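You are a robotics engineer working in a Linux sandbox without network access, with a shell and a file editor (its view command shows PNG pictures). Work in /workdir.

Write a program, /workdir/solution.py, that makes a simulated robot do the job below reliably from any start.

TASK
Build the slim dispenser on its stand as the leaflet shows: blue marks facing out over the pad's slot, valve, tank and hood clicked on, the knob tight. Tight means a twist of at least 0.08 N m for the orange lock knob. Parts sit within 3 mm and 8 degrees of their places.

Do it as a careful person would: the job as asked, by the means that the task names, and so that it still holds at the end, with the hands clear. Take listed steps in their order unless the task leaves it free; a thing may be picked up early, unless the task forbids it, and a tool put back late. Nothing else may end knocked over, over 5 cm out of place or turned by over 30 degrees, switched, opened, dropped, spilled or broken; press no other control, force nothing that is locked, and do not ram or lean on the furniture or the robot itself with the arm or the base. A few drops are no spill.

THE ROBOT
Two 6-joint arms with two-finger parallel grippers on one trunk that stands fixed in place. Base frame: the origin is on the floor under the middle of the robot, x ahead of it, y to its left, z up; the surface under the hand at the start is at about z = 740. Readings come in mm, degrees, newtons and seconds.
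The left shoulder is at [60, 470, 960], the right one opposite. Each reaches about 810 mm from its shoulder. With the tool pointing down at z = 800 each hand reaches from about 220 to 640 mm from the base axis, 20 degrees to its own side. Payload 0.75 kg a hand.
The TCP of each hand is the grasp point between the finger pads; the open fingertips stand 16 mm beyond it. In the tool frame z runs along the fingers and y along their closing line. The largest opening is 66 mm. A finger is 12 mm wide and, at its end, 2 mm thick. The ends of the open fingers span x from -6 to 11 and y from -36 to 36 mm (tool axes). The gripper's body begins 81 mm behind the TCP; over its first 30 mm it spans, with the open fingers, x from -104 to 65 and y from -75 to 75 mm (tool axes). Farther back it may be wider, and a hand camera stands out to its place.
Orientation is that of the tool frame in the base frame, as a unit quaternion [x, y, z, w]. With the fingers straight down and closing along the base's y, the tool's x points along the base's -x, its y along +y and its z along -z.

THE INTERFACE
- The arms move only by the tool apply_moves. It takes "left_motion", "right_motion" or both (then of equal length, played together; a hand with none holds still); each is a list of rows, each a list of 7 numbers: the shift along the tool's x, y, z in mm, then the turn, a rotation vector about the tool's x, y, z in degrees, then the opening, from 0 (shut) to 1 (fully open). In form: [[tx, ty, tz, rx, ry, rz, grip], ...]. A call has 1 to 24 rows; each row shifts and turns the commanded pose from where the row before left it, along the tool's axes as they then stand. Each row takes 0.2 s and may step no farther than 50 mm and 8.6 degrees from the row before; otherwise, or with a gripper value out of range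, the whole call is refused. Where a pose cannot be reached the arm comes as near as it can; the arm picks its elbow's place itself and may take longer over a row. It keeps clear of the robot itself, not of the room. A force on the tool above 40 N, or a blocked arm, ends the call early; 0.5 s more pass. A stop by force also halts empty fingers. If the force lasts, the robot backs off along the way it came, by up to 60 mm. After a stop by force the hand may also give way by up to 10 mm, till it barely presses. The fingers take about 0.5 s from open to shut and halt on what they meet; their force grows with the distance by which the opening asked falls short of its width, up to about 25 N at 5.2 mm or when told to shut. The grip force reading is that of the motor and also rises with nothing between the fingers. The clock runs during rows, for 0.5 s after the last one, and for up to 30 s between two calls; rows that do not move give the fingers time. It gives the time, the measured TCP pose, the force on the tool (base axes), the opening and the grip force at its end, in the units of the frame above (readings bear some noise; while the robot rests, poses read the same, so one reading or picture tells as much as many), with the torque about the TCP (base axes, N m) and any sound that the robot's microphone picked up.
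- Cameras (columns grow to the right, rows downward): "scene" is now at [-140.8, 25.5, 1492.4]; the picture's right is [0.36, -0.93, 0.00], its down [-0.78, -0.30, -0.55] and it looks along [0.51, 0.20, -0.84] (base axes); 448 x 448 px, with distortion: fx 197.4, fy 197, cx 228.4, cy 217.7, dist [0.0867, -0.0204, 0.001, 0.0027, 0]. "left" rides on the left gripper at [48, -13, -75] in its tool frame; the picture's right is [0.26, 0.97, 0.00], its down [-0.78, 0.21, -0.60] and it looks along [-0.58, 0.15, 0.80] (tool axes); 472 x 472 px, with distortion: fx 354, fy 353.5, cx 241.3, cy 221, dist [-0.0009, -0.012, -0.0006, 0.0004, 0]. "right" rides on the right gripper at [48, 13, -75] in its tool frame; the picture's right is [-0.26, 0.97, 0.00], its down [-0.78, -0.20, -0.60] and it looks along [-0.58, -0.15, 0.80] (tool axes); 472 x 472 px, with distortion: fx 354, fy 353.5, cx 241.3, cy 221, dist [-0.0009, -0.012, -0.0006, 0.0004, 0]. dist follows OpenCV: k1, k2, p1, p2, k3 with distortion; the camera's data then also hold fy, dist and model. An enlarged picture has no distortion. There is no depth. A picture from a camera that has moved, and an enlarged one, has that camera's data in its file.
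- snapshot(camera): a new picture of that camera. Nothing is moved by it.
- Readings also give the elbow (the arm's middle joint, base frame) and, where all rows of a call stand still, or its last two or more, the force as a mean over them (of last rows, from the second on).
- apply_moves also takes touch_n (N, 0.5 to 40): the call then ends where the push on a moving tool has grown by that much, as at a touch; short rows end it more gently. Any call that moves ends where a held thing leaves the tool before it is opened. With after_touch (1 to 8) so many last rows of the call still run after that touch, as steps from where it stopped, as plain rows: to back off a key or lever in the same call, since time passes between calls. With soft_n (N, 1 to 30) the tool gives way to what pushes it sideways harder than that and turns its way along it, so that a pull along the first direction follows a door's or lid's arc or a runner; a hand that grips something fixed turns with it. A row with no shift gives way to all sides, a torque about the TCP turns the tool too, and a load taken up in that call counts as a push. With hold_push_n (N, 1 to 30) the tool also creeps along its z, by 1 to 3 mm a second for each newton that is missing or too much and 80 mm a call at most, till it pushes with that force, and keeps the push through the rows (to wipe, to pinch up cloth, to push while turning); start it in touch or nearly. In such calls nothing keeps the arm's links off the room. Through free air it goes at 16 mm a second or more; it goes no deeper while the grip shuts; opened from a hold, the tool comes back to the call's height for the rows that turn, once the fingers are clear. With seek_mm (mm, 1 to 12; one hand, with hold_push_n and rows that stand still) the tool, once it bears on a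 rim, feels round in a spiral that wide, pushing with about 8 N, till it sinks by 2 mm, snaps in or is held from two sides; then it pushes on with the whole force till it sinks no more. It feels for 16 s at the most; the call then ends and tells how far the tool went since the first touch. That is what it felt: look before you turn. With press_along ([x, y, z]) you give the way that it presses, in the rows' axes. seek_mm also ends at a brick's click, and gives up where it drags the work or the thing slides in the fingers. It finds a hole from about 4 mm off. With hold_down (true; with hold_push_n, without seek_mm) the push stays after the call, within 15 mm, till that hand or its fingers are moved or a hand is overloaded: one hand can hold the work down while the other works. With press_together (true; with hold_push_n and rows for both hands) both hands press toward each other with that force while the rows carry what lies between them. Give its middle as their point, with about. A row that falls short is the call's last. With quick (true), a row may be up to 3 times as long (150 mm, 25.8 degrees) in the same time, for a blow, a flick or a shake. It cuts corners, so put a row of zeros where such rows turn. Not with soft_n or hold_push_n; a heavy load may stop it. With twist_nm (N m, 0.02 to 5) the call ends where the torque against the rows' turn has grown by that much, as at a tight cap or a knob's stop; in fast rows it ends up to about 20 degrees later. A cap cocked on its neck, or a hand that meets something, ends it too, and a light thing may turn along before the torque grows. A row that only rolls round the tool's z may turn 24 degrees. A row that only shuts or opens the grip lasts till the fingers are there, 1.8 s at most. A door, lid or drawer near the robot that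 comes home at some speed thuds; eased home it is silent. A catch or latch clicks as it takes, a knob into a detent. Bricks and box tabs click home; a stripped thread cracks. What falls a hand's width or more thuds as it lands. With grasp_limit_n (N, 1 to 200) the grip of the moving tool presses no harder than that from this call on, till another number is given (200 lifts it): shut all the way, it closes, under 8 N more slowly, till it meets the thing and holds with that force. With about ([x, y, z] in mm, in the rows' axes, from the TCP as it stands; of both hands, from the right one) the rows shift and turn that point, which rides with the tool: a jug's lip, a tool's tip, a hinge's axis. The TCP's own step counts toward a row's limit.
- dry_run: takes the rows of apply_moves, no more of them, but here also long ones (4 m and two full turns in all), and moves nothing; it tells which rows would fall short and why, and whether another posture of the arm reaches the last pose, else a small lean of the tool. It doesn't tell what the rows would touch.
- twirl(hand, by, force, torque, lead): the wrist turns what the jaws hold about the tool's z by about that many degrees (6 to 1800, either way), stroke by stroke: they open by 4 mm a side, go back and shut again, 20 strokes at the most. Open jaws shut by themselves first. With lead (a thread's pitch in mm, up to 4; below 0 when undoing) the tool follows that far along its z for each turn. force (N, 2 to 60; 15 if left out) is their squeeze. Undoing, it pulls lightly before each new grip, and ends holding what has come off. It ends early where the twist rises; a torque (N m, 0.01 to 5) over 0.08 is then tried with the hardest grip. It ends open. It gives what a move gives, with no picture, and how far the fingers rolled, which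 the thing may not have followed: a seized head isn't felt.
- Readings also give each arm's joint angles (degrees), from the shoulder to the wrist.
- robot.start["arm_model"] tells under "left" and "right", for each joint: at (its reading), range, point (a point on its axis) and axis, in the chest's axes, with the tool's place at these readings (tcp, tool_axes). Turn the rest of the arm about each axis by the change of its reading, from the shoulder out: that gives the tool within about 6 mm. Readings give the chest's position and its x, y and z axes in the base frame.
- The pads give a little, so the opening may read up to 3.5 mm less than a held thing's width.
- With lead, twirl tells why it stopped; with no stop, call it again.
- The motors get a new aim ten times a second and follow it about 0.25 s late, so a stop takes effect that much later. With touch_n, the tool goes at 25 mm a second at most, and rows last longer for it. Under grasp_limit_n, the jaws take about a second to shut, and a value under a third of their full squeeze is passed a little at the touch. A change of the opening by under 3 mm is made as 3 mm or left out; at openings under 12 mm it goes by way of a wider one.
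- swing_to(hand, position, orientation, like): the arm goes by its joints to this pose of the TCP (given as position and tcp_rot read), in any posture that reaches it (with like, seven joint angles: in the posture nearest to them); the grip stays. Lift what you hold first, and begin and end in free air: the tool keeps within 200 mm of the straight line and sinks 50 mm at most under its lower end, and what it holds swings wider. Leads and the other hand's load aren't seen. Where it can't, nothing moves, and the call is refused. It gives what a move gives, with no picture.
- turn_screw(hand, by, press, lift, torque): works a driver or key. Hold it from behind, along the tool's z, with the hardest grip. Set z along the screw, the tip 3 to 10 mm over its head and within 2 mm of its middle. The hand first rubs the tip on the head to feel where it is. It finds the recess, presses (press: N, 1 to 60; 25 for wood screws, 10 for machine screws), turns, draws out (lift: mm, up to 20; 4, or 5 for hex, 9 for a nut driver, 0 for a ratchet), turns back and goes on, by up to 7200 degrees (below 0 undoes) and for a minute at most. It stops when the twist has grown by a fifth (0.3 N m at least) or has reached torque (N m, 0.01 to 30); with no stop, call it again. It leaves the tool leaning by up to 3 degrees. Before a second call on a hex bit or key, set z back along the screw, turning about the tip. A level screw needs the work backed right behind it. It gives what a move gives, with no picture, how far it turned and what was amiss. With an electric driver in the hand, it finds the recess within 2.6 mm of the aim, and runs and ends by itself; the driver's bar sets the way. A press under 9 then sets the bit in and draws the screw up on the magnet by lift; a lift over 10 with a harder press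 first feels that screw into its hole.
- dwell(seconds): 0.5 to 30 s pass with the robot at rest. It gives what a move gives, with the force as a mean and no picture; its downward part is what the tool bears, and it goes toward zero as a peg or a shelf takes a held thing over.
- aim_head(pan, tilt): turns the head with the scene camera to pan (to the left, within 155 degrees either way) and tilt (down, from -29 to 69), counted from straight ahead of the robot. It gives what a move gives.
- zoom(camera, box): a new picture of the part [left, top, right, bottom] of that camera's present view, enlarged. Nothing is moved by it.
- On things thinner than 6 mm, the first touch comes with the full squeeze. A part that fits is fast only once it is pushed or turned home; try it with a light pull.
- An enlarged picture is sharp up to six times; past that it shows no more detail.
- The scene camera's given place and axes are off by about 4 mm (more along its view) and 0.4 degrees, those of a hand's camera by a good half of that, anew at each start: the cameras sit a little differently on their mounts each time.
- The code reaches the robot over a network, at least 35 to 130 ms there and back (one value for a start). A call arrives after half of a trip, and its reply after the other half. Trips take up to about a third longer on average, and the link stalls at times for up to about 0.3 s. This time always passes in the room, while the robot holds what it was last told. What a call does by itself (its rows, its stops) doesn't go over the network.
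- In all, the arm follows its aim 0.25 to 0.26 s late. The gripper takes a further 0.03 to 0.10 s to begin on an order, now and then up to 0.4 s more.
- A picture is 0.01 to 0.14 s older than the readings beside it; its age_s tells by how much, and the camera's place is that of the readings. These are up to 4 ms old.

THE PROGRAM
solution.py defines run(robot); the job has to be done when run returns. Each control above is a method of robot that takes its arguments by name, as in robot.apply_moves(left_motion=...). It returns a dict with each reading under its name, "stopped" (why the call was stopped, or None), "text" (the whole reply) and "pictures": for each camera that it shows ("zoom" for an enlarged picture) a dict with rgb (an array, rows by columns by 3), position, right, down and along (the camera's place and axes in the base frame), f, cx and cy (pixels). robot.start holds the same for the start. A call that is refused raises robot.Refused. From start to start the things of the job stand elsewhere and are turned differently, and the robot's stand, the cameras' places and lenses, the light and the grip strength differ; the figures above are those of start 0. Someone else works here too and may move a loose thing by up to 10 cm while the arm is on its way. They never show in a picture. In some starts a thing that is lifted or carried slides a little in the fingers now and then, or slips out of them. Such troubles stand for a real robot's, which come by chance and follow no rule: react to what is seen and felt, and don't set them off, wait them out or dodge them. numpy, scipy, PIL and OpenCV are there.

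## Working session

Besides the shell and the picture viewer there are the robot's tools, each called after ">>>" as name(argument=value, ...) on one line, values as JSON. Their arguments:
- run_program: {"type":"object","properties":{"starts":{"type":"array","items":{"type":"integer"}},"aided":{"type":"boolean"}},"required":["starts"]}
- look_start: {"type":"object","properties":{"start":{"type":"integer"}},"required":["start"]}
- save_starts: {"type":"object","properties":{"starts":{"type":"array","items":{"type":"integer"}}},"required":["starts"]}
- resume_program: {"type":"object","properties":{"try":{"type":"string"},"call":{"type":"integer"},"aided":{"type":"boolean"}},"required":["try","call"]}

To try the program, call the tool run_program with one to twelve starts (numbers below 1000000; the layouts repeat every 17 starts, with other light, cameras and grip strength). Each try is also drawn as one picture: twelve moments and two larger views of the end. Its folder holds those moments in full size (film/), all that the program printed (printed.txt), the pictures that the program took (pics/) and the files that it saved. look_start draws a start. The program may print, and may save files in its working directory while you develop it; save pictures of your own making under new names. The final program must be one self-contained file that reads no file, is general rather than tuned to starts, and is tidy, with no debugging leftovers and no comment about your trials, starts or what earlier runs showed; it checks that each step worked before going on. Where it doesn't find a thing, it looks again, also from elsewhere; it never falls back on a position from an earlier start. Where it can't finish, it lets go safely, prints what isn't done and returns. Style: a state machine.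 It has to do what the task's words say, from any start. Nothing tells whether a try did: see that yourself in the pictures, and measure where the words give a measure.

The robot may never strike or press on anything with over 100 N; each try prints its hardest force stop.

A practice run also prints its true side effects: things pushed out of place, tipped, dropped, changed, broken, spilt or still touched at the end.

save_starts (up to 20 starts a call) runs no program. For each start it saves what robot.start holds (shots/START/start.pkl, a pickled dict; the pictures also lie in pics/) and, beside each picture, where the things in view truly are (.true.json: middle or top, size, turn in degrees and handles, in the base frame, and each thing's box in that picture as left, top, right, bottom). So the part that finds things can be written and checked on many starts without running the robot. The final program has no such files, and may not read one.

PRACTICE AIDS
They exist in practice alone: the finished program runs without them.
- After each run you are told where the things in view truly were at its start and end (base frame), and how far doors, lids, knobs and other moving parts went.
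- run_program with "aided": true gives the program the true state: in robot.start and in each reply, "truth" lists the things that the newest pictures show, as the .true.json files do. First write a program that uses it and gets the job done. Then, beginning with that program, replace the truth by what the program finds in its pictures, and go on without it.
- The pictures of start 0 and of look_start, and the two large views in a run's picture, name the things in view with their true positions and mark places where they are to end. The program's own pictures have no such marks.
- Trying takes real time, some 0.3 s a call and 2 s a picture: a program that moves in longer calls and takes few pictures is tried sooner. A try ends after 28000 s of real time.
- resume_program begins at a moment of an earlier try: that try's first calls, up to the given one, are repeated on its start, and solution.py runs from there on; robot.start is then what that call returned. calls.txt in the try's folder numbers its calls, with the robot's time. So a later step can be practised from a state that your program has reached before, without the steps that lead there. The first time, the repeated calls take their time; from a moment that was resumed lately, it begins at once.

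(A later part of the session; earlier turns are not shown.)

```bash
cd /workdir && cat src/h_world.py src/g_hand.py
```

```text
# --------------------------------------------------------------------------- the bench as the robot knows it

SEEN = 0.45                             # a fit with this score confirms a thing where it was expected
FOUND = 0.55                            # and with this one a thing that was searched for, or one that is easily mistaken
MISTAKABLE = ('stand', 'pad')
SLIDING = np.diag([7, 1, 7, 2, 8, 2]) ** 2              # how a part may shift between the pads, in the tool's axes
TRUNK = Solid((200, 700), 0, 835, (-50, 0))


class World:
    def __init__(self, robot):
        self.link, self.belief = Link(robot), Belief()
        self.hands = [Hand(self.link, self.belief, side) for side in ('left', 'right')]
        kinds = dict(FIXTURES, **PARTS, neighbour=NEIGHBOUR)
        self.things = {name: Thing(self.belief, name, kind) for name, kind in kinds.items()}
        self.stand = self.things['stand']
        self.head = self.outline = None

    def other(self, hand):
        return self.hands[hand is self.hands[0]]

    def known(self, without=()):
        return [thing for thing in self.things.values() if thing.found and thing not in without]

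    def blockers(self, lens_frame, without=()):
        return [(thing.shape, thing.pose) for thing in self.known(without)] + [
            blocker for hand in self.hands for blocker in hand.blockers(lens_frame is hand.camera)]

    # ----------------------------------------------------------------------- looking

    def match(self, view, frame, shape, blockers, doubt, guesses=()):
        """The best fit of a shape near to where its frame is believed to be, or to other guesses. It counts in its
        favour that much of the shape shows, and against it that it lies far off."""
        T, middle = frame.pose, apply(frame.pose, shape.middle)
        cover = 2 * self.belief.between(frame, view.frame, middle)[1] + doubt
        reach = 3 * np.sqrt(np.linalg.eigvalsh(cover[:3, :3])[-1])
        fits = [Fit(view, shape, T, cover, T, blockers, (12, 8, 6, 4, 2, 2))]
        for guess in [T, *guesses]:
            sight = apply(guess, shape.middle) - view.eye
            for _, ray in slide(view, shape, guess, reach, blockers, 3 if guess is T else 1):
                aside = np.linalg.norm(np.cross(ray, unit(apply(fits[0].pose, shape.middle) - view.eye))) * view.f
                if aside > 3 or guess is not T:
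                    start = pose(ray * np.linalg.norm(sight) - sight) @ guess
                    fits.append(Fit(view, shape, start, cover, T, blockers, (9, 6, 4, 3, 2, 2)))

        def evidence(fit):
            step = change(shape, T, fit.pose)
            return (fit.likeness - 0.3) * np.sqrt(fit.share_seen + 0.01) - 0.004 * step @ np.linalg.solve(cover, step)

        return max(fits, key=evidence)

    def rematch(self, view, part, blockers, fit):
        """A better fit of a held part, if there is one that has it slid or tipped between the pads."""
        tool, ray = part.parent.pose, unit(part.middle - view.eye)
        ways = lever(part.middle - apply(tool, TIP)) @ np.kron(np.eye(2), tool[:3, :3])
        guesses = [changed(part.shape, part.pose, np.r_[ray * mm, 0, 0, 0] + ways[:, 4] * degrees)
                   for mm in (-6, 0, 6, 12, 18) for degrees in (-8, 0, 8)]
        slid = self.match(view, part, part.shape, blockers, ways @ SLIDING @ ways.T, guesses)
        if slid.likeness < max(fit.likeness + 0.08, FOUND) or slid.share_seen < 0.6 * fit.share_seen:
            return fit
        part.loosen(ways @ SLIDING @ ways.T, part.middle)
        return slid

    def observe(self, view, thing):
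        """Measures a thing in a view. True where it shows, False where it is missing, None where one can't tell."""
        blockers = self.blockers(view.frame, [thing])
        trace = Trace(view, thing.shape, thing.pose, blockers)
        if trace.share_seen < 0.15 or len(trace.points) < 15:
            return None
        fit = self.match(view, thing, thing.shape, blockers, spread(0.5, 0.5))
        if any(hand.held is thing for hand in self.hands) and fit.likeness < max(FOUND, thing.scores.get(view.frame, 0) - 0.1):
            fit = self.rematch(view, thing, blockers, fit)
        if fit.likeness < (FOUND if thing.name in MISTAKABLE else SEEN) or fit.share_seen < 0.12:
            thing.misses += trace.share_seen > 0.5
            return False if trace.share_seen > 0.5 else None
        thing.misses, thing.scores[view.frame] = 0, fit.likeness
        self.belief.absorb(thing, view, thing.shape, fit)
        self.check_mark(view, thing, blockers)
        return True

    def check_mark(self, view, thing, blockers):
        """Turns the idea of a thing round where its blue mark proves to be on the other side. Glare can hide a mark,
        so one that has been seen is not doubted again."""
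        if thing.name not in MARKS or thing.marked:
            return
        blue, squarely = [], unit(thing.middle - view.eye) @ thing.pose[:3, 0] > 0.3
        for T in (thing.pose, thing.pose @ spin(z=180)):
            points = apply(T, MARKS[thing.name])
            uv = view.project(points)[0]
            seen = view.within(uv) & ~blocked(view.eye, points, blockers) & (unit(points[0] - view.eye) @ T[:3, 0] > 0.12)
            blue.append(agreement(view.colours(uv[seen]), 'blue', 1.0).mean() if seen.sum() > 4 else np.nan)
        thing.marked = blue[0] > 0.6 or blue[1] > 0.6
        if (blue[0] < 0.1 and squarely) or blue[1] > 0.6:
            thing.put(thing.pose @ spin(z=180), spread(2.0, 2.0), thing.parent)

    def look(self, lens, things, focus=None):
        """Takes a picture of the things, or of the points in focus, and measures them in it, the best seen first."""
        for hand in self.hands:
            hand.drift()
        doubt = max(np.linalg.eigvalsh(self.belief.between(t, lens.frame, t.middle)[1][:3, :3])[-1] for t in things)
        view = lens.view(np.concatenate([t.corners for t in things]) if focus is None else focus, 4 + 2.5 * np.sqrt(doubt))
        shown = {t: len(Trace(view, t.shape, t.pose, self.blockers(view.frame, [t]), 8.0).points) for t in things}
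        seen = {thing: self.observe(view, thing) for thing in sorted(things, key=shown.get, reverse=True)}
        return seen[things[0]]

    def gauge(self, hand):
        """Finds how the hand's camera sits, from where the fingers show in it."""
        for width in (24, 60):
            hand.arm.set_opening(width)
            shape = finger_shape(hand.width)
            view = hand.lens.view(apply(hand.pose, shape.points[shape.points[:, 2] > -22]), 8)
            fit = self.match(view, hand.tool, shape, (), spread(0.5, 0.5))
            if fit.likeness > SEEN:
                self.belief.absorb(hand.tool, view, shape, fit)

    # ----------------------------------------------------------------------- finding things

    def panorama(self, pan=6):
        """A sharp picture of the whole bench from the head."""
        if self.head is None:
            self.link.call('aim_head', pan=pan, tilt=48)
            picture = self.link.snapshot('scene')
            frame = Frame(self.belief, camera_of(picture), None, np.diag([3, 3, 6, 0.35, 0.35, 0.35]) ** 2)
            self.head = Lens(self.link, 'scene', picture, frame)
        side = self.head.size // 5 + 1
        corners = [np.array([u, v]) * side + self.head.size // 2 for v in (-1, 0) for u in (-1.5, -0.5, 0.5)]
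        return View(joined([self.link.zoom('scene', [*c, *(c + side)]) for c in corners]), self.head.frame)

    def inset(self, places):
        """How far places lie inside this work place's part of the bench."""
        along = np.roll(self.outline, -1, axis=0) - self.outline
        inward = along[:, ::-1] * (-1, 1) / np.linalg.norm(along, axis=1)[:, None]
        inward *= np.sign(np.einsum('ij,ij->i', self.outline.mean(0) - self.outline, inward))[:, None]
        inside = (places[..., :2] @ inward.T - np.einsum('ij,ij->i', self.outline, inward)).min(-1)
        if not self.stand.found:
            return np.minimum(inside, 900 - np.hypot(places[..., 0], places[..., 1]))
        return np.minimum(inside, ((330, 440) - apply(inv(self.stand.pose), places)[..., :2]).min(-1))

    def vacant(self, place):
        return min(self.inset(place), self.spare(place)) > 0

    def adopt(self, view, thing, fit, shape=None):
        """Starts a thing anew from a fit that a search gave."""
        if fit is None or merit(fit) < FOUND:
            return False
        thing.put(fit.pose, lying_cover(20.0, 15.0))
        thing.marked = False
        self.belief.absorb(thing, view, shape or thing.shape, fit)
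        self.check_mark(view, thing, self.blockers(view.frame, [thing]))
        return True

    def seek(self, view, thing, kind=None):
        """Searches a view for a thing on the table, in its usual rest first."""
        kind, blockers = kind or thing.kind, self.blockers(view.frame, [thing])
        fits = hunt(view, kind, kind.rests[:kind.usual], self.vacant, blockers)[:1]
        if not fits or merit(fits[0]) < 0.7:
            fits += hunt(view, kind, kind.rests[kind.usual:], self.vacant, blockers)[:1]
        return self.adopt(view, thing, max(fits, key=merit, default=None), kind.shape)

    def seek_fixtures(self, view):
        if not self.stand.found:
            self.outline = table_outline(view)
            if not self.seek(view, self.stand):
                return
            self.things['neighbour'].put(self.stand.pose, spread(0, 0), self.stand)
        leaflet = self.things['leaflet']
        if not leaflet.found:
            starts = [self.stand.pose @ shift(200) @ spin(z=yaw) for yaw in range(-15, 16, 5)]
            fit = best_placed(view, leaflet.shape, starts, 130, self.blockers(view.frame), (20, 12, 7, 4, 2))
            if fit and fit.score > 0.3:
                leaflet.put(fit.pose, spread(0, 0), self.stand)
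        for name, stored in STORED.items():
            fixture = self.things[name]
            if not fixture.found and self.seek(view, fixture, loaded(name)):
                for part, T in stored.items():
                    self.things[part].put(fixture.pose @ T, spread(0.5, 1.0), fixture)

    def seek_on_seat(self, view, part):
        part.put(self.stand.pose @ part.kind.seat, spread(2.5, 2.0), self.stand)
        fit = self.match(view, part, part.shape, self.blockers(view.frame, [part]), spread(0.5, 0.5))
        part.found = merit(fit) > FOUND
        if part.found:
            self.belief.absorb(part, view, part.shape, fit)
        return part.found

    def search(self, view, names, due=None):
        """Checks these parts in a view and searches it for those that are not where they were. The one that is due
        may also be on its seat."""
        self.seek_fixtures(view)
        parts = sorted((self.things[name] for name in names), key=lambda part: -part.shape.radius)
        for part in parts:
            part.found = part.found and self.observe(view, part) is not False
        for part in parts:
            if self.stand.found and not part.found and not (part is due and self.seek_on_seat(view, part)):
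                self.seek(view, part)

    # ----------------------------------------------------------------------- keeping clear

    def spare(self, points, without=(), needs=0.0):
        """The room that each point has to spare from the things on the bench, counted up to 50 mm."""
        flat = points.reshape(-1, 3)
        least = np.full(len(flat), 50.0) + needs
        for thing in self.known(without):
            near = np.nonzero(np.linalg.norm(flat - thing.middle, axis=1) < thing.shape.radius + least + 5)[0]
            for solid in thing.kind.solids if len(near) else ():
                least[near] = np.minimum(least[near], solid.distance(thing.pose, flat[near]))
        return (least - needs).reshape(points.shape[:-1])

    def clearance(self, hand, q, width, without=(), load=None, other_at=None):
        """Room to spare round an arm in a posture, with a load given as its kind and its pose in the tool's frame."""
        T = hand.at(q)
        points, needs = gripper_points(width)
        centres, radii = hand.spheres(q)
        points, needs = np.r_[apply(T, points), centres[5:12]], np.r_[needs, radii[5:12]]
        if load:
            points, needs = np.r_[points, apply(T @ load[1], load[0].surface)], np.r_[needs, np.zeros(len(load[0].surface))]
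        spare = min(self.spare(points, without, needs).min(), (points[:, 2] - needs).min() - TABLE)
        other = self.other(hand)
        far_centres, far_radii = other.spheres(other.q if other_at is None else other_at)
        apart = (np.linalg.norm(centres[:, None] - far_centres, axis=2) - radii[:, None] - far_radii).min() - 15
        base = apply(T, gripper_points(width)[0]) - hand.chain.shoulder
        own = np.hypot(np.hypot(base[:, 0], base[:, 1]), np.maximum(base[:, 2], 0)).min() - 125
        return min(spare, apart, own, (TRUNK.distance(np.eye(4), points) - needs).min())

    def route(self, hand, goal):
        """Postures that lead to the goal with room to spare, by the shortest of the ways tried."""
        start, held = hand.q, hand.held
        without, load = [held], held and (held.kind, held.local)
        ends = [(hand.at(q)[:3, 3], self.clearance(hand, q, hand.width, without, load)) for q in (start, goal)]

        def passable(a, b):
            shares = np.linspace(0, 1, 2 * len(hand.arm.sweep(a, b, 50.0)) + 1)[1:]
            for share in sorted(shares, key=lambda s: s * 7 % 1):
                q = a + share * (b - a)
                wanted = min([18.0] + [spare - 1.5 + 0.15 * np.linalg.norm(hand.at(q)[:3, 3] - at) for at, spare in ends])
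                if self.clearance(hand, q, hand.width, without, load) < wanted:
                    return False
            return True

        def over(q):
            T = hand.at(q)
            inward = unit((hand.chain.shoulder - T[:3, 3]) * (1, 1, 0))
            lifted = [hand.posture(pose(inward * back + UP * up) @ T) for up in (40, 90, 150, 230, 300) for back in (0, 0.4 * up, up)]
            return [q] + [p for p in lifted if p is not None]

        def length(postures):
            return sum(np.abs((b - a) * (1, 1.5, 1, 0.2, 0.3, 0.1)).sum() for a, b in zip(postures, postures[1:]))

        ways = [[start, a, *via, b, goal] for a in over(start) for b in over(goal) for via in ([], [hand.home])]
        legs = {}
        for way in sorted(ways, key=length):
            pairs = [(a, b) for a, b in zip(way, way[1:]) if a is not b]
            for a, b in sorted(pairs, key=lambda pair: (legs.get((id(pair[0]), id(pair[1])), True), length(pair))):
                if (id(a), id(b)) not in legs:
                    legs[id(a), id(b)] = passable(a, b)
                if not legs[id(a), id(b)]:
                    break
            else:
                return [b for _, b in pairs]
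        raise Setback('no clear way for the %s arm' % hand.side)

    def travel(self, hand, T):
        goal = hand.posture(T)
        if goal is None:
            raise Setback('a pose lies out of reach')
        hand.swing(self.route(hand, goal))

    def park(self, hand):
        if np.abs(hand.q - hand.home).max() > 8:
            hand.swing(self.route(hand, hand.home))


# --------------------------------------------------------------------------- a hand with its camera

FLEX = spread(1.8, 0.6)                 # what the joints' offsets leave unexplained
BODY_SHAPE = Shape([moved(block(*solid.half[:2], -solid.half[2], solid.half[2], 'dark'), solid.placed) for solid in BODY])
LIMB_SHAPE = Shape([block(35, 35, -20, 325, 'dark')])


class Hand:
    """One arm in terms of where its tool truly is."""

    def __init__(self, link, belief, side):
        self.link, self.side, self.arm = link, side, Arm(link, side)
        self.chain = self.arm.chain
        self.joints = Joints(belief, self.arm)
        self.tool = Frame(belief, np.eye(4), self.joints, FLEX)
        picture = link.robot.start['pictures'][side]
        self.camera = Frame(belief, inv(self.arm.read) @ camera_of(picture), self.tool, spread(2.4, 0.25))
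        self.lens = Lens(link, side, picture, self.camera)
        self.low, self.high = (self.chain.limits + (5, -5)).T
        self.low[[2, 4]] = 20, 14
        self.held, self.held_width, self.drifted_at = None, 0.0, self.arm.read
        self.home = self.chain.solve(leaning(self.chain.shoulder + (230, 0, 75), 0, 0))

    @property
    def pose(self):
        return self.tool.pose

    @property
    def q(self):
        return self.arm.q + self.joints.offsets

    @property
    def width(self):
        return round(self.arm.width, 1)

    def posture(self, T):
        """True joint angles for a true pose, or None where the arm cannot take it."""
        q = self.chain.solve(T @ inv(self.tool.local))
        return q if self.allows(q) else None

    def allows(self, q):
        return ((self.low < q - self.joints.offsets) & (q - self.joints.offsets < self.high)).all(-1)

    def strain(self, T):
        """How awkward one pose or many are for the arm, from 0 to infinity."""
        q = self.chain.solve(T @ inv(self.tool.local))
        near = np.maximum(self.low + (10, 15, 50, 70, 25, 25) - q, q - self.high + (10, 10, 25, 70, 12, 25))
        return np.where(self.allows(q), (np.maximum(near / (10, 10, 20, 40, 15, 20), 0) ** 2).sum(-1), np.inf)

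    def at(self, q):
        return self.chain.tool(q) @ self.tool.local

    def skeleton(self, q):
        """Shoulder, elbow and wrist."""
        moves = self.chain.links(q)
        return np.array([apply(moves[i], self.chain.points[i]) for i in (1, 2, 4)])

    def spheres(self, q):
        """Centres and radii of balls that enclose the arm and its gripper."""
        shoulder, elbow, wrist = self.skeleton(q)
        gripper = apply(self.at(q), [(0, 40, -100), (0, -40, -100), (-65, 0, -120), (35, 0, -100), (0, 0, -45), (0, 0, -5)])
        centres = np.r_[np.linspace(shoulder, elbow, 6), np.linspace(elbow, wrist, 7)[1:], gripper]
        return centres, np.r_[np.full(12, 45.0), 52, 52, 58, 48, 55, 38]

    def blockers(self, own_view):
        fingers = [(finger_shape(self.width), self.pose)]
        if own_view:
            return fingers
        joints = self.skeleton(self.q)
        limbs = [(LIMB_SHAPE, pose(a, align(UP, b - a))) for a, b in zip(joints, joints[1:])]
        return fingers + [(BODY_SHAPE, self.pose)] + limbs

    def drift(self):
        """Lets go of what was known about the flex, by as much as the arm has moved."""
        mm, degrees = gap(self.drifted_at, self.arm.read)
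        if mm + degrees > 0.3:
            kept = np.exp(-(mm / 200 + degrees / 40) ** 2 / 2 - 0.002 - mm / 3000)
            self.tool.fade(kept)
            self.tool.belief.cover[self.tool.slot, self.tool.slot] += (1 - kept ** 2) * FLEX
            self.tool.local, self.drifted_at = blend(np.eye(4), self.tool.local, kept), self.arm.read

    def as_read(self, T):
        q = self.chain.solve(T @ inv(self.tool.local))
        if np.isnan(q).any():
            raise Setback('a pose lies out of reach')
        return q - self.joints.offsets

    def checked(self, trouble):
        if self.held and self.arm.width < self.held_width - 2.5:
            raise Setback('the %s slipped out' % self.held.name)
        if trouble:
            raise Setback('the %s arm was stopped: %s' % (self.side, trouble))

    def glide(self, T, mm=12.0):
        """A straight move."""
        self.checked(self.arm.follow([self.as_read(P) for P in line(self.pose, T, mm, mm / 3)]))

    def circle(self, poses):
        self.checked(self.arm.follow([self.as_read(T) for T in poses]))

    def creep(self, T, point=TIP, mm=4.0):
        """A short move that brings a point of the tool to where the pose has it."""
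        self.checked(self.arm.creep(point, -self.miss(T, point), mm))

    def steer(self, T, point=TIP):
        """Creeps to a pose, or glides where the tool also has to turn."""
        if gap(self.pose, T)[1] > 1.2:
            self.glide(T, 6)
        else:
            self.creep(T, point)

    def descend(self, T, point, rim=0.0):
        """Lets a point of the tool down to where a pose has it, or till it gets no further. The steps are short round
        the height of the rim; below that the tool is guided, and only large errors to the side are steered against."""
        self.arm.touching, owed, step = True, 0.0, 0.0
        for _ in range(24):
            miss = self.miss(T, point)
            if miss[2] < -1.5 or owed > (2 if miss[2] < rim + 1 else step + 1):
                break
            step, aside = np.clip(abs(miss[2] - rim) - 1.5, 1.5, np.clip(miss[2] + 1, 1.5, 5)), miss * (1, 1, 0)
            if miss[2] < rim - 1:
                aside *= max(1 - 1.3 / max(np.linalg.norm(aside), 0.1), 0)
            self.creep(pose(-aside - UP * step) @ self.pose, point)
            owed = max(0.8 * owed + step - (miss[2] - self.miss(T, point)[2]) - 0.15 * step, 0)

    def bear(self, forces, enough=lambda: False):
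        """Pushes down with one force after the other, as long as the tool stays on what it bears on."""
        start = self.pose
        for force in forces:
            self.checked(self.arm.push(-UP * force))
            if enough() or gap(start, self.pose)[0] > 9:
                break

    def withdraw(self):
        """Backs the tool off along its z, as far as the arm allows."""
        ends = [backed(self.pose, mm) for mm in (60, 45, 30, 15)]
        self.glide(next((T for T in ends if self.posture(T) is not None), self.pose))
        self.arm.touching = False

    def miss(self, T, point=TIP):
        """From where a pose has a point of the tool to where it is."""
        return apply(self.pose, point) - apply(T, point)

    def twist_about(self, point):
        """The torque on the tool about the upright through a point, in N m."""
        return self.arm.reading('moment')[2] + np.cross(self.pose[:3, 3] - point, self.arm.force)[2] / 1000

    def swing(self, route):
        """A move through the postures of a route."""
        stops = [self.arm.q] + [q - self.joints.offsets for q in route]
        self.checked(self.arm.follow([q for a, b in zip(stops, stops[1:]) for q in self.arm.sweep(a, b, 22.0 if self.held else 35.0)]))


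class Lens:
    """Takes enlarged pictures of given places."""

    def __init__(self, link, name, picture, frame):
        self.link, self.name, self.frame = link, name, frame
        self.f, self.centre, self.size = picture['f'], np.array([picture['cx'], picture['cy']]), len(picture['rgb'])

    def pixels(self, points):
        local = apply(inv(self.frame.pose), points)
        return self.centre + self.f * local[..., :2] / np.maximum(local[..., 2:], 1.0)

    def covers(self, points):
        return (np.abs(self.pixels(points) - self.size / 2) < self.size / 2).all(-1).mean() > 0.2

    def view(self, points=None, margin=0.0):
        """A picture of the points with so many mm round them; of everything where none are given."""
        low, high = np.zeros(2), np.full(2, self.size)
        if points is not None:
            uv = self.pixels(points)
            extra = self.f * margin / np.linalg.norm(points - self.frame.pose[:3, 3], axis=1).min()
            low, high = np.clip(uv.min(0) - extra, 0, self.size), np.clip(uv.max(0) + extra, 0, self.size)
        half = max((high - low).max(), self.size / 6) / 2
        middle = np.clip((low + high) / 2, half, self.size - half)
        return View(self.link.zoom(self.name, [*(middle - half), *(middle + half)]), self.frame)
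```

```bash
cd /workdir && cat src/e_arm.py src/f_belief.py hook.py t6.py t21.py t22.py off.py x7.py
```

```text
# --------------------------------------------------------------------------- moving an arm

STIFFNESS = np.array([1.5, 3.8, 3.2, 0.5, 1.0, 0.3])        # N m per degree
JITTER = np.diag([0.45, 0.45, 0.45, 0.2, 0.2, 0.2]) ** 2    # the error that each move brings anew


class Setback(Exception):
    """A step did not work out; the state machine decides how to go on."""


def nudged(T, twist):
    return pose(T[:3, 3] + twist[:3], turn(twist[3:]) @ T[:3, :3])


def twist_between(A, B):
    return np.r_[B[:3, 3] - A[:3, 3], turn_of(B @ inv(A))]


def line(A, B, mm=35.0, degrees=7.0):
    far, turned = gap(A, B)
    n = int(max(1, np.ceil(far / mm), np.ceil(turned / degrees)))
    return [blend(A, B, (i + 1) / n) for i in range(n)]


class Link:
    """The robot with its newest reading. A catch snaps as it takes and pops as it lets go; both are counted."""

    def __init__(self, robot):
        self.robot, self.reading, self.snaps, self.pops = robot, robot.start, 0, 0

    def call(self, control, **arguments):
        self.reading = getattr(self.robot, control)(**arguments)
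        for row in self.reading['text'].split('\n'):
            if row.startswith('heard'):
                self.snaps, self.pops = self.snaps + row.count('snap'), self.pops + row.count('pop')
        return self.reading

    def snapshot(self, camera):
        return self.robot.snapshot(camera=camera)['pictures'][camera]

    def zoom(self, camera, box):
        return self.robot.zoom(camera=camera, box=[int(round(v)) for v in box])['pictures']['zoom']


class Arm:
    """Moves one arm in terms of its readings. Each joint trails its aim by a steady sag and by the slack of its
    friction, on the side that it last came from; both are learnt as it goes, while the tool touches nothing."""

    def __init__(self, link, side):
        self.link, self.side = link, side
        self.chain = Chain(link.robot.start['arm_model'][side], chest_of(link.robot.start))
        self.aim, self.solved = self.read, (None, None)
        self.sag, self.scale, self.ways = np.zeros(6), np.ones(6), np.zeros(6)
        self.cover = np.diag(np.r_[np.full(6, 0.4), np.full(6, 0.2)] ** 2)
        self.grip, self.touching = min(self.width / WIDEST, 1.0), False

    def reading(self, name):
        return np.array(self.link.reading[self.side + '_' + name], float)

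    @property
    def read(self):
        return tool_of(self.link.reading, self.side)

    @property
    def width(self):
        return float(self.reading('grip_width'))

    @property
    def force(self):
        return self.reading('wrist_force')

    @property
    def q(self):
        if self.solved[0] is not self.link.reading:
            q = self.chain.solve(self.read)
            self.solved = self.link.reading, self.reading('joint angles')[TURNING] if np.isnan(q).any() else q
        return self.solved[1]

    def friction(self, q):
        """Degrees by which each moving joint usually trails its aim; the shoulder's share grows with its load."""
        wrist = apply(self.chain.tool(q), self.chain.wrist) - self.chain.shoulder
        return np.array([0.26, 0.1 + 0.0015 * np.hypot(wrist[0], wrist[1]), 0.42, 0.15, 0.1, 0.15])

    def lead(self, q, ways):
        return self.sag + self.scale * self.friction(q) * ways

    def aim_for(self, q, lead):
        return nudged(self.chain.tool(q), self.chain.jacobian(q) @ lead)

    def learn(self, moved):
        J = self.chain.jacobian(self.q)
        slopes = np.c_[J, J * self.friction(self.q) * self.ways]
        self.cover += np.diag(np.r_[np.full(6, min(0.035 + 0.012 * moved, 0.4)), np.full(6, 0.01)] ** 2)
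        gain = self.cover @ slopes.T @ np.linalg.inv(slopes @ self.cover @ slopes.T + JITTER)
        step = gain @ (twist_between(self.read, self.aim) - J @ self.lead(self.q, self.ways))
        self.sag, self.scale = self.sag + step[:6], np.clip(self.scale + step[6:], 0.5, 1.8)
        self.cover -= gain @ slopes @ self.cover

    def send(self, aims, **options):
        """Plays the poses as rows. Returns why the robot ended early, or None."""
        poses = []
        for T in aims:
            poses += line(poses[-1] if poses else self.aim, T, 49.0, 8.5)
        for first in range(0, len(poses), 24):
            rows = []
            for T in poses[first:first + 24]:
                step = inv(self.aim) @ T
                rows.append([*map(float, step[:3, 3]), *map(float, turn_of(step)), float(self.grip)])
                self.aim = T
            reply = self.link.call('apply_moves', **{self.side + '_motion': rows}, **options)
            trouble = reply['stopped'] or next((l for l in reply['text'].split('\n') if 'out of reach' in l), None)
            if trouble:
                self.aim, self.sag, self.ways = self.read, np.zeros(6), np.zeros(6)
                self.cover[:6, :6] += np.eye(6) * 0.5 ** 2
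                return trouble
        return None

    def follow(self, postures, **options):
        """Takes the joints through the postures."""
        start = last = self.q
        aims = []
        for q in postures:
            self.ways = np.where(np.abs(q - last) > 0.005, np.sign(q - last), self.ways)
            aims.append(self.aim_for(q, self.lead(q, self.ways)))
            last = q
        trouble = self.send(aims, **options)
        if not trouble and not self.touching:
            self.learn(np.abs(self.q - start)[:3].sum() + 0.2 * np.abs(self.q - start)[3:].sum())
        return trouble

    def creep(self, point, step, mm):
        """Moves a point of the tool by a small step. The aim is only shifted, as that is far more exact than turning
        it; the shift is the one that works out best once each joint has taken up its slack."""
        J, band = self.chain.jacobian(self.q), self.scale * self.friction(self.q)
        effect = (lever(self.read[:3, :3] @ point) @ J)[:3] * np.array([[1], [1], [0.4]])
        doubt = (0.12 * band) ** 2 * (effect ** 2).sum(0)
        grid = np.array(list(product(np.linspace(-1, 1, 13), repeat=3)))
        best = step
        for reach in (24, 8, 2.5, 0.8, 0.2):
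            shifts = best + reach * grid
            taut = self.ways + shifts @ np.linalg.inv(J)[:, :3].T / band
            ways = np.clip(taut, -1, 1)
            miss = ((taut - ways) * band) @ effect.T - step * (1, 1, 0.4)
            chosen = np.argmin((miss ** 2).sum(1) + (ways - self.ways) ** 2 @ doubt + 1e-3 * (shifts ** 2).sum(1))
            best = shifts[chosen]
        self.ways = ways[chosen]
        rows = int(np.linalg.norm(step) / mm) + 1
        return self.send([pose(best * (i + 1) / rows) @ self.aim for i in range(rows)])

    def push(self, force, rows=4):
        """Builds up a force (N, base frame) where the tool is, by giving each joint the deflection that it takes."""
        torque = np.degrees(self.chain.jacobian(self.q)[:3].T @ force) / 1000
        self.ways, self.touching = np.clip(torque / (0.3 * STIFFNESS * self.friction(self.q)), -1, 1), True
        aim = self.aim_for(self.q, self.lead(self.q, self.ways) + torque / STIFFNESS)
        return self.send([blend(self.aim, aim, (i + 1) / rows) for i in range(rows)])

    def sweep(self, q_from, q_to, mm=35.0):
        """Postures along the straight way in joint space, a row apart."""
        probe = [self.chain.tool(q_from + s * (q_to - q_from)) for s in np.linspace(0, 1, 9)]
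        steps = np.array([gap(a, b) for a, b in zip(probe, probe[1:])]).max(0) * 8
        n = int(max(1, np.ceil(steps[0] / mm), np.ceil(steps[1] / 7.0)))
        return list(np.linspace(q_from, q_to, n + 1)[1:])

    def set_opening(self, mm, **options):
        self.grip = float(np.clip(mm / WIDEST, 0, 1))
        return self.send([self.aim], **options)


# --------------------------------------------------------------------------- what is known, and how well

def lever(arm):
    """Carries a shift and turn over to a point that lies `arm` away."""
    M = np.eye(6)
    M[:3, 3:] = np.radians(np.cross(arm, np.eye(3)))
    return M


def spread(mm, degrees):
    return np.diag(np.r_[np.ones(3) * mm, np.ones(3) * degrees] ** 2)


class Belief:
    """One Kalman filter over the errors of all frames: cameras, joints, tools and things."""

    def __init__(self):
        self.frames, self.cover = [], np.zeros((0, 0))

    def enrol(self, frame, cover):
        self.frames.append(frame)
        self.cover = np.pad(self.cover, (0, 6))
        self.cover[-6:, -6:] = cover
        return slice(len(self.cover) - 6, len(self.cover))

    def slopes(self, frame, pivot):
        """How a frame shifts and turns at the pivot with each of the errors."""
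        J = np.zeros((6, len(self.cover)))
        while isinstance(frame, Frame):
            J[:, frame.slot] = frame.slopes(pivot)
            frame = frame.parent
        return J

    def between(self, frame, other, pivot):
        J = self.slopes(frame, pivot) - self.slopes(other, pivot)
        return J, J @ self.cover @ J.T

    def absorb(self, frame, view, shape, fit):
        """Takes in a fit of the shape that belongs to the frame."""
        middle = apply(fit.pose, shape.middle)
        ray, depth = unit(middle - view.eye), np.linalg.norm(middle - view.eye)
        floor = spread(0.15, np.degrees(0.15 / shape.radius))
        floor[:3, :3] += np.outer(ray, ray) * (0.12 * depth / shape.radius) ** 2
        damping = np.linalg.inv(np.eye(6) + fit.weight @ floor)
        weight, pull = damping @ fit.weight, damping @ fit.pull
        J, cover = self.between(frame, view.frame, middle)
        gain = self.cover @ J.T @ np.linalg.inv(np.eye(6) + weight @ cover)
        seen, done = inv(view.camera) @ fit.pose, np.zeros(len(self.cover))
        for _ in range(3):
            step = gain @ (weight @ (change(shape, frame.pose, view.camera @ seen) + J @ done) + pull) - done
            for each in self.frames:
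                each.correct(step[each.slot])
            done += step
        self.cover -= gain @ weight @ J @ self.cover
        self.cover = (self.cover + self.cover.T) / 2


class Frame:
    """A pose relative to a parent (None: the base frame) whose error the belief tracks, in its own axes."""

    def __init__(self, belief, local, parent, cover):
        self.belief, self.local, self.parent = belief, local, parent
        self.slot = belief.enrol(self, cover)

    @property
    def pose(self):
        return self.local if self.parent is None else self.parent.pose @ self.local

    def slopes(self, pivot):
        T = self.pose
        return lever(pivot - T[:3, 3]) @ np.kron(np.eye(2), T[:3, :3])

    def correct(self, step):
        self.local = self.local @ pose(step[:3], turn(step[3:]))

    def loosen(self, cover, pivot):
        """Adds doubt, given in the base frame's axes about the pivot."""
        own = np.linalg.inv(self.slopes(pivot))
        self.belief.cover[self.slot, self.slot] += own @ cover @ own.T

    def fade(self, share):
        self.belief.cover[self.slot] *= share
        self.belief.cover[:, self.slot] *= share

    def hang_on(self, parent):
        """Makes the frame go along with another parent from now on."""
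        T, belief = self.pose, self.belief
        rows = np.linalg.solve(self.slopes(T[:3, 3]), belief.between(self, parent, T[:3, 3])[0])
        belief.cover[self.slot] = rows @ belief.cover
        belief.cover[:, self.slot] = belief.cover @ rows.T
        self.parent, self.local = parent, T if parent is None else inv(parent.pose) @ T


class Joints(Frame):
    """The tool as the joint readings place it, once each joint's own offset is added."""

    def __init__(self, belief, arm):
        super().__init__(belief, None, None, np.diag([1.0, 1.0, 1.5, 2.5, 2.5, 2.5]) ** 2)
        self.arm, self.offsets, self.known = arm, np.zeros(6), (None, None)

    @property
    def pose(self):
        q = self.arm.q + self.offsets
        if not np.array_equal(q, self.known[0]):
            self.known = q, self.arm.chain.tool(q)
        return self.known[1]

    def slopes(self, pivot):
        return lever(pivot - self.pose[:3, 3]) @ self.arm.chain.jacobian(self.arm.q + self.offsets)

    def correct(self, step):
        self.offsets = self.offsets + step


class Thing(Frame):
    def __init__(self, belief, name, kind):
        super().__init__(belief, np.eye(4), None, np.zeros((6, 6)))
        self.name, self.kind, self.shape, self.found = name, kind, kind.shape, False
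        self.misses = 0                 # the number of views in a row that should have shown it and did not
        self.scores = {}                # how well it last fitted in each camera
        self.marked = False             # whether its blue mark has been seen

    @property
    def middle(self):
        return apply(self.pose, self.shape.middle)

    @property
    def corners(self):
        low, high = self.shape.low, self.shape.high
        return apply(self.pose, [(x, y, z) for x in (low[0], high[0]) for y in (low[1], high[1]) for z in (low[2], high[2])])

    def put(self, T, cover, parent=None):
        """Forgets what was known and starts anew from this pose."""
        self.parent, self.local, self.found = parent, T if parent is None else inv(parent.pose) @ T, True
        self.misses = 0
        self.fade(0.0)
        self.loosen(cover, self.middle)


# ---- development hook
import time as _time, os as _os, traceback as _tb
from PIL import Image as _Image
np.set_printoptions(suppress=True, precision=1, linewidth=200)
_LOG = open('log.txt', 'w'); _N = [0]; _B = [None]; _SH = []; _SB = []
def log(*a):
    print(*a, file=_LOG, flush=True)
def _rel(th):
    w = _B[0].world
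    if th.name not in PARTS or not w.stand.found: return ''
    E = inv(w.stand.pose @ th.kind.seat) @ th.pose
    s = f' seat{E[:3,3]} {turn_of(E)}' if np.linalg.norm(E[:3, 3]) < 100 else f' at{th.middle}'
    if isinstance(th.parent, Frame) and any(th.parent is h.tool for h in w.hands) and _B[0].move:
        G = th.local @ _B[0].move.grip.pose
        s += f' inhand{apply(G, TIP) - TIP} {turn_of(G)}'
    return s
_match = World.match
def _m(self, view, frame, shape, blockers, *doubt):
    T0 = frame.pose; fit = _match(self, view, frame, shape, blockers, *doubt)
    view.items = getattr(view, 'items', []) + [(shape, fit.pose, blockers, fit.likeness)]
    view.note = f'{getattr(frame, "name", "fingers")} s={fit.likeness:.2f} p={fit.paint:.2f} v={fit.share_seen:.2f} d={change(shape, T0, fit.pose)}'
    if not hasattr(frame, 'name'): log('     ', view.note)
    return fit
World.match = _m
_obs = World.observe
def _o(self, view, th):
    view.note = th.name; r = _obs(self, view, th); log('     ', getattr(view, 'n', ''), r, view.note, _rel(th)); return r
World.observe = _o
def _flush():
    while _SH:
        view = _SH.pop(0); sc = 1.0 if view.size[0] < 600 else 0.7
        im = cv2.resize(np.clip(255 * (view.rgb / 255.) ** 0.75, 0, 255).astype(np.uint8), None, fx=sc, fy=sc)
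        for uv, score in getattr(view, 'dots', []):
            for u, v in (uv + .5) * sc - .5: cv2.circle(im, (int(u * 16), int(v * 16)), 9, (0, 255, 0) if score > SEEN else (255, 0, 255), -1, cv2.LINE_AA, 4)
        if view.who != 'scene': im = np.ascontiguousarray(im[::-1, ::-1])
        cv2.putText(im, f'{view.n} {view.who[0]} {view.state}', (4, 16), 0, .55, (255, 255, 0), 1, cv2.LINE_AA)
        _Image.fromarray(im).save(f'v{view.n:03d}.jpg', quality=88)
_m2 = World.match
def _m3(self, view, frame, shape, blockers, *doubt):
    fit = _m2(self, view, frame, shape, blockers, *doubt)
    view.dots = getattr(view, 'dots', []) + [(Trace(view, shape, fit.pose, blockers, 5.0).uv, fit.likeness)]
    return fit
World.match = _m3
_adopt = World.adopt
def _ad(self, view, thing, fit, *a):
    if fit: view.dots = getattr(view, 'dots', []) + [(Trace(view, thing.shape, fit.pose, (), 5.0).uv, merit(fit) - FOUND + SEEN)]
    r = _adopt(self, view, thing, fit, *a); log('      seek', thing.name, r, fit and (round(merit(fit), 2), apply(fit.pose, thing.shape.middle), fit.pose[:3, 2])); return r
World.adopt = _ad
def _tag(view, who):
    _flush(); _N[0] += 1; view.n, view.who, view.state = _N[0], who, _B[0].now; _SH.append(view); return view
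_view = Lens.view
Lens.view = lambda self, *a, **k: _tag(_view(self, *a, **k), self.name)
_pano = World.panorama
World.panorama = lambda self, *a, **k: _tag(_pano(self, *a, **k), 'scene')
_call = Link.call; _C = [0]
def _c(self, control, **k):
    r = _call(self, control, **k); _C[0] += 1
    side = 'left' if 'left_motion' in k else 'right' if 'right_motion' in k else None
    if side:
        arm = next(h.arm for h in _B[0].world.hands if h.side == side)
        snd = [l for l in r['text'].split('\n') if l.startswith(('sound', 'heard')) or 'click' in l or 'thud' in l or 'crack' in l]
        log(f"  t{r['t']:.0f} {side[0]}{len(k[side + '_motion'])} at{arm.read[:3,3]} lag{twist_between(arm.read, arm.aim)} F{arm.force} w{arm.width}", f'M{arm.reading("moment")[2]:.2f}' if _B[0].now in ('run_down', 'tighten') else '', {a: b for a, b in k.items() if 'motion' not in a} or '', r['stopped'] or '', *snd)
    return r
Link.call = _c
def _wrap(name):
    f = getattr(Builder, name)
    def g(self):
        self.now = name; m = self.move; self.__dict__.pop('wake', None)
        if name not in ('wake', 'grasp', 'lift', 'click', 'release') and not (name == 'run_down' and len(self.heights) % 4): _save(self, name)
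        log(name.upper(), *((m.part.name, m.hand.side, m.grip.width, round(angle((m.start @ m.grip.pose)[:3,2], -UP)), round(m.cost, 1), 'seat' if m.seats else f'aside{m.goal[:3,3]}') if m and name in ('approach', 'align', 'set_down') else (self.part.name, np.array(self.offset()), self.link.snaps, self.link.pops) if name in ('run_down', 'press', 'verify', 'release', 'insert', 'click') else (np.array(self.offset()), self.drag, np.round(self.twists[-1:], 2).tolist()) if name == 'tighten' else ()), f'cpu{_time.process_time():.0f} #{_CALLS[0]}')
        try: return f(self)
        except (Setback, self.refusal) as e: log('SETBACK', e); _SB.append(f'{name}:{str(e)[:60]}'); raise
    g.__name__ = name
    setattr(Builder, name, g)
for _n in [n for n in 'wake survey scout plan approach grasp lift carry align insert click wind run_down tighten set_down release verify press recover'.split() if hasattr(Builder, n)]: _wrap(_n)
import pickle as _pk
_REC = []; _Z = [0]
_zoom = Link.zoom
_TR = {}
def _truth(r):
    for l in r['text'].split('\n'):
        if l.startswith('heard'): log('   ZOOM', l)
    t = r.get('truth') or []
    t = t.get('things', []) if isinstance(t, dict) else t
    out = ''
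    for th in t:
        for key in ('body', 'hood', 'knob', 'valve'):
            if key in th['name'] and 'centre' in th:
                v = (*map(int, th['centre']), th.get('tilt'), *([int(th['yaw'])] if key == 'knob' else []))
                if _TR.get(key) != v: _TR[key] = v; out += f' {key}{v}'
    if out: log('   TRUE', out)
def _z(self, camera, box):
    _Z[0] += 1; r = self.robot.zoom(camera=camera, box=[int(round(v)) for v in box]); _truth(r); return r['pictures']['zoom']
Link.zoom = _z
_m4 = World.match
def _m5(self, view, frame, shape, blockers, *doubt):
    fit = _m4(self, view, frame, shape, blockers, *doubt)
    if getattr(view, 'who', 'scene') != 'scene' and hasattr(frame, 'name'):
        names = {id(t.shape): n for n, t in self.things.items()}; names[id(BODY_SHAPE)] = 'BODY'; names[id(LIMB_SHAPE)] = 'LIMB'
        names.update({id(finger_shape(h.width)): h.width for h in self.hands})
        _REC.append(dict(z=_Z[0] - 1, n=view.n, name=frame.name, camera=view.camera, T=fit.pose, like=fit.likeness, seen=fit.share_seen, state=view.state, blockers=[(names[id(s)], T) for s, T in blockers]))
    return fit
World.match = _m5
def main(b): b.run()

class _Stop(BaseException): pass
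def until(b, name, part):
    f = getattr(Builder, name)
    def g(self):
        if self.todo[0] == part and (name != 'release' or self.move.seats): raise _Stop
        return f(self)
    setattr(Builder, name, g)
    try: b.run()
    except _Stop: pass
    setattr(Builder, name, f)
_cm = World.check_mark
def _cm2(self, view, th, bl):
    T = th.pose; _cm(self, view, th, bl)
    if gap(T, th.pose)[1] > 90: log('      FLIPPED', th.name)
World.check_mark = _cm2

_rm = World.rematch
def _rm2(self, view, th, bl, fit):
    note, dots = view.note, list(view.dots); r = _rm(self, view, th, bl, fit)
    if r is fit: view.note, view.dots = note + ' (rematched)', dots
    else: log('      SLID', th.name, round(fit.likeness, 2), round(r.likeness, 2), change(th.shape, fit.pose, r.pose)); _SB.append(f'slid {th.name} {fit.likeness:.2f}>{r.likeness:.2f} {np.linalg.norm(change(th.shape, fit.pose, r.pose)[:3]):.0f}mm')
    return r
World.rematch = _rm2

# ---- checkpoints for resume_program
_CALLS = [0]
class _Counting:
    def __init__(self, robot): self._r = robot
    def __getattr__(self, n):
        v = getattr(self._r, n)
        if n in ('start', 'Refused') or not callable(v): return v
        def f(*a, **k):
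            _CALLS[0] += 1; return v(*a, **k)
        return f
def _shared():
    d = {'K' + n: k for n, k in dict(FIXTURES, **PARTS, neighbour=NEIGHBOUR).items()}
    d.update({'S' + n[1:]: k.shape for n, k in list(d.items())})
    d.update({'C' + n: c for n, c in globals().items() if isinstance(c, type)})
    return d
def _save(b, state):
    ids = {id(v): k for k, v in _shared().items()}
    ids[id(b.world.link.robot)] = 'robot'; ids[id(b.refusal)] = 'refusal'; ids[id(b.link.reading)] = 'reading'
    class P(_pk.Pickler):
        def persistent_id(self, o): return ids.get(id(o))
        def reducer_override(self, o):
            if 'C' + type(o).__name__ in ids.values() and not isinstance(o, (type, BaseException)):
                return object.__new__, (type(o),), {k: v for k, v in o.__dict__.items() if k not in ('solved', 'trouble')}
            return NotImplemented
    _os.makedirs('ck', exist_ok=True)
    with open(f'ck/{_CALLS[0]:04d}_{state}_{b.todo[0] if b.todo else ""}.pkl', 'wb') as f: P(f).dump(b)
    _pk.dump({k: v for k, v in b.link.reading.items() if k != 'pictures'}, open(f.name.replace('ck/', 'ck/r'), 'wb'))
def load(robot, run, call):
    import glob
    name = sorted(glob.glob(f'/workdir/runs/{run}*/ck/{call:04d}_*'), key=_os.path.getmtime)[-1]
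    d = dict(_shared(), robot=robot, refusal=robot.Refused, reading=None)
    class U(_pk.Unpickler):
        def persistent_load(self, k): return d[k]
    b = U(open(name, 'rb')).load(); b.trouble = None; [t.__dict__.setdefault(k, 0) for t in b.world.things.values() for k in ('misses', 'marked')]; [t.__dict__.setdefault('scores', {}) for t in b.world.things.values()]; _CALLS[0] = call
    b.link.reading = robot.start if 'left_position' in robot.start else robot.dwell(seconds=0.5)
    for h in b.world.hands: h.arm.solved = (None, None)
    return b, name.split('/')[-1][5:].rsplit('_', 1)[0]
RESUME = None
def run(robot):
    robot = _Counting(robot)
    if RESUME:
        b, state = load(robot, *RESUME); _B[0] = b; log('RESUMED', state)
        b.wake = getattr(b, state)
    else:
        b = _B[0] = Builder(robot)
    b.now = ''
    try: main(b)
    except Exception as e: log(_tb.format_exc()); print('EXC', repr(e)[:200])
    print('snaps', b.link.snaps, 'pops', b.link.pops, 'unheard', b.unheard, 'twists', np.round(b.twists, 2).tolist()[-6:], 'strokes', len(b.heights), len(b.twists))
    if _SB: print('SETBACKS', *_SB, sep=' | ')
    _flush(); _pk.dump(_REC, open('fits.pkl', 'wb'))
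def tru(b, keys=('body','hood','knob')):
    t = b.link.reading.get('truth') or []
    t = t.get('things', []) if isinstance(t, dict) else t
    return ' '.join(f"{k}:{th['centre'][0]:.0f},{th['centre'][1]:.0f},{th['centre'][2]:.0f}/{th['yaw']:.0f}/{th['tilt']}" for k in keys for th in t if k in th['name'])
exec(open('t4.py').read().split('for s in map')[0])
def fake(s):
    w=World(FR(R[17+s%17])); tr=truth(s)
    for h in w.hands: h.arm.solved=(w.link.reading,h.home)
    for k,T in tr.items(): w.things[k].put(T,spread(1,1))
    w.things['neighbour'].put(w.stand.pose,spread(0,0),w.stand)
    x,y=w.stand.pose[:2,3]; w.outline=np.float32([(x-230,y-345),(x+330,y-345),(x+330,y+800),(x-230,y+800)])
    return w
def wl(T): return round(angle(T[:3,2],-UP)*(1 if T[2,0]<.01 else -1))
def show(pl,m):
    if m is None: return 'NONE'
    c,st=pl.solved()
    return f'{c:.1f} '+'+'.join(f"{'lr'[a[0]]}{pl.grips[a[2]].width:.0f}({wl(pl.rows[a[1]]@pl.grips[a[2]].pose)},{wl(pl.rows[b[1]]@pl.grips[a[2]].pose)})" for a,b in zip(st[::2],st[1::2]))
if __name__=='__main__':
  print({k:len(grips(k)) for k in PARTS})
  for s in map(int,sys.argv[1:]) if sys.argv[1:] else range(17):
    w=fake(s); t=time.time(); out=[]
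    for k in PARTS:
        p=w.things[k]; pl=Planner(w,p); m=pl.first_move()
        if m is None or m.cost>3 or k=='tank': out.append(k[:4]+' '+show(pl,m))
        p.put(w.stand.pose@p.kind.seat,spread(1,1))
    print(s,f'{time.time()-t:.0f}s',*out,sep=' | ',flush=True)
from off import *
import time
b=ck('042_start8',int(sys.argv[1])); w=b.world; p=w.things['tank']
print(p.middle, p.pose[:3,2], p.pose[:3,0], [(t.name,t.middle) for t in w.known()])
P=Planner(w,p)
for i in (0,1):
    for k,g in enumerate(P.grips):
        if np.isfinite(P.prices[i,0,k]): print(i,g.width,round(angle((p.pose@g.pose)[:3,2],-UP)),(p.pose@g.pose)[2,0].round(1),round(P.prices[i,0,k],1),P.tightness(i,0,k))
print()
for k,g in enumerate(P.grips):
  for i in (0,):
    if np.isfinite(P.prices[i,0,k]) and P.prices[i,0,k]<6:
        h=w.hands[i]; T=P.rows[0]@g.pose; out=[]
        for Q in [backed(T,x) for x in (0,10,30,55,80)]+[raised(T,35)]:
            q=h.posture(Q)
            if q is None: out.append('-'); continue
            pts,needs=gripper_points(g.opening); pts=apply(Q,pts)
            d={t.name:min((s.distance(t.pose,pts)-needs).min() for s in t.kind.solids) for t in w.known([p])}
            d['trunk']=(TRUNK.distance(np.eye(4),pts)-needs).min(); d['table']=(pts[:,2]-needs).min()-TABLE
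            n=min(d,key=d.get); out.append(f'{n}{d[n]:.0f}/{w.clearance(h,q,g.opening,[p],None,w.other(h).home):.0f}')
        print(g.width,round(angle(T[:3,2],-UP)),T[2,0].round(1),*out)
from t6 import *
for s in map(int,sys.argv[1:]):
    w=fake(s); p=w.things['tank']; pl=Planner(w,p,shun=w.stand.middle); m=pl.first_move(); print(s,show(pl,m), m and apply(m.goal,p.shape.middle))
"""offline access to checkpoints: b = ck('037_start4', call)"""
import os,glob,sys
_src=''.join(open(f).read() for f in sorted(glob.glob('/workdir/src/*.py')))+open('/workdir/hook.py').read().replace("open('log.txt', 'w')","sys.stdout")
exec(compile(_src,'all','exec'))
class _R:
    Refused=RuntimeError
def ck(run, call):
    name=sorted(glob.glob(f'/workdir/runs/{run}*/ck/{call:04d}_*'),key=os.path.getmtime)[-1]
    r=_R(); r.start=_pk.load(open(name.replace('/ck/','/ck/r'),'rb')) if os.path.exists(name.replace('/ck/','/ck/r')) else None
    d=dict(_shared(),robot=r,refusal=r.Refused,reading=None)
    class U(_pk.Unpickler):
        def persistent_load(self,k): return d[k]
    b=U(open(name,'rb')).load(); _B[0]=b; b.link.reading=r.start
    for h in b.world.hands: h.arm.solved=(b.link.reading, h.home) if r.start is None else (None,None)
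    return b
RESUME=('038_start9',365)
```

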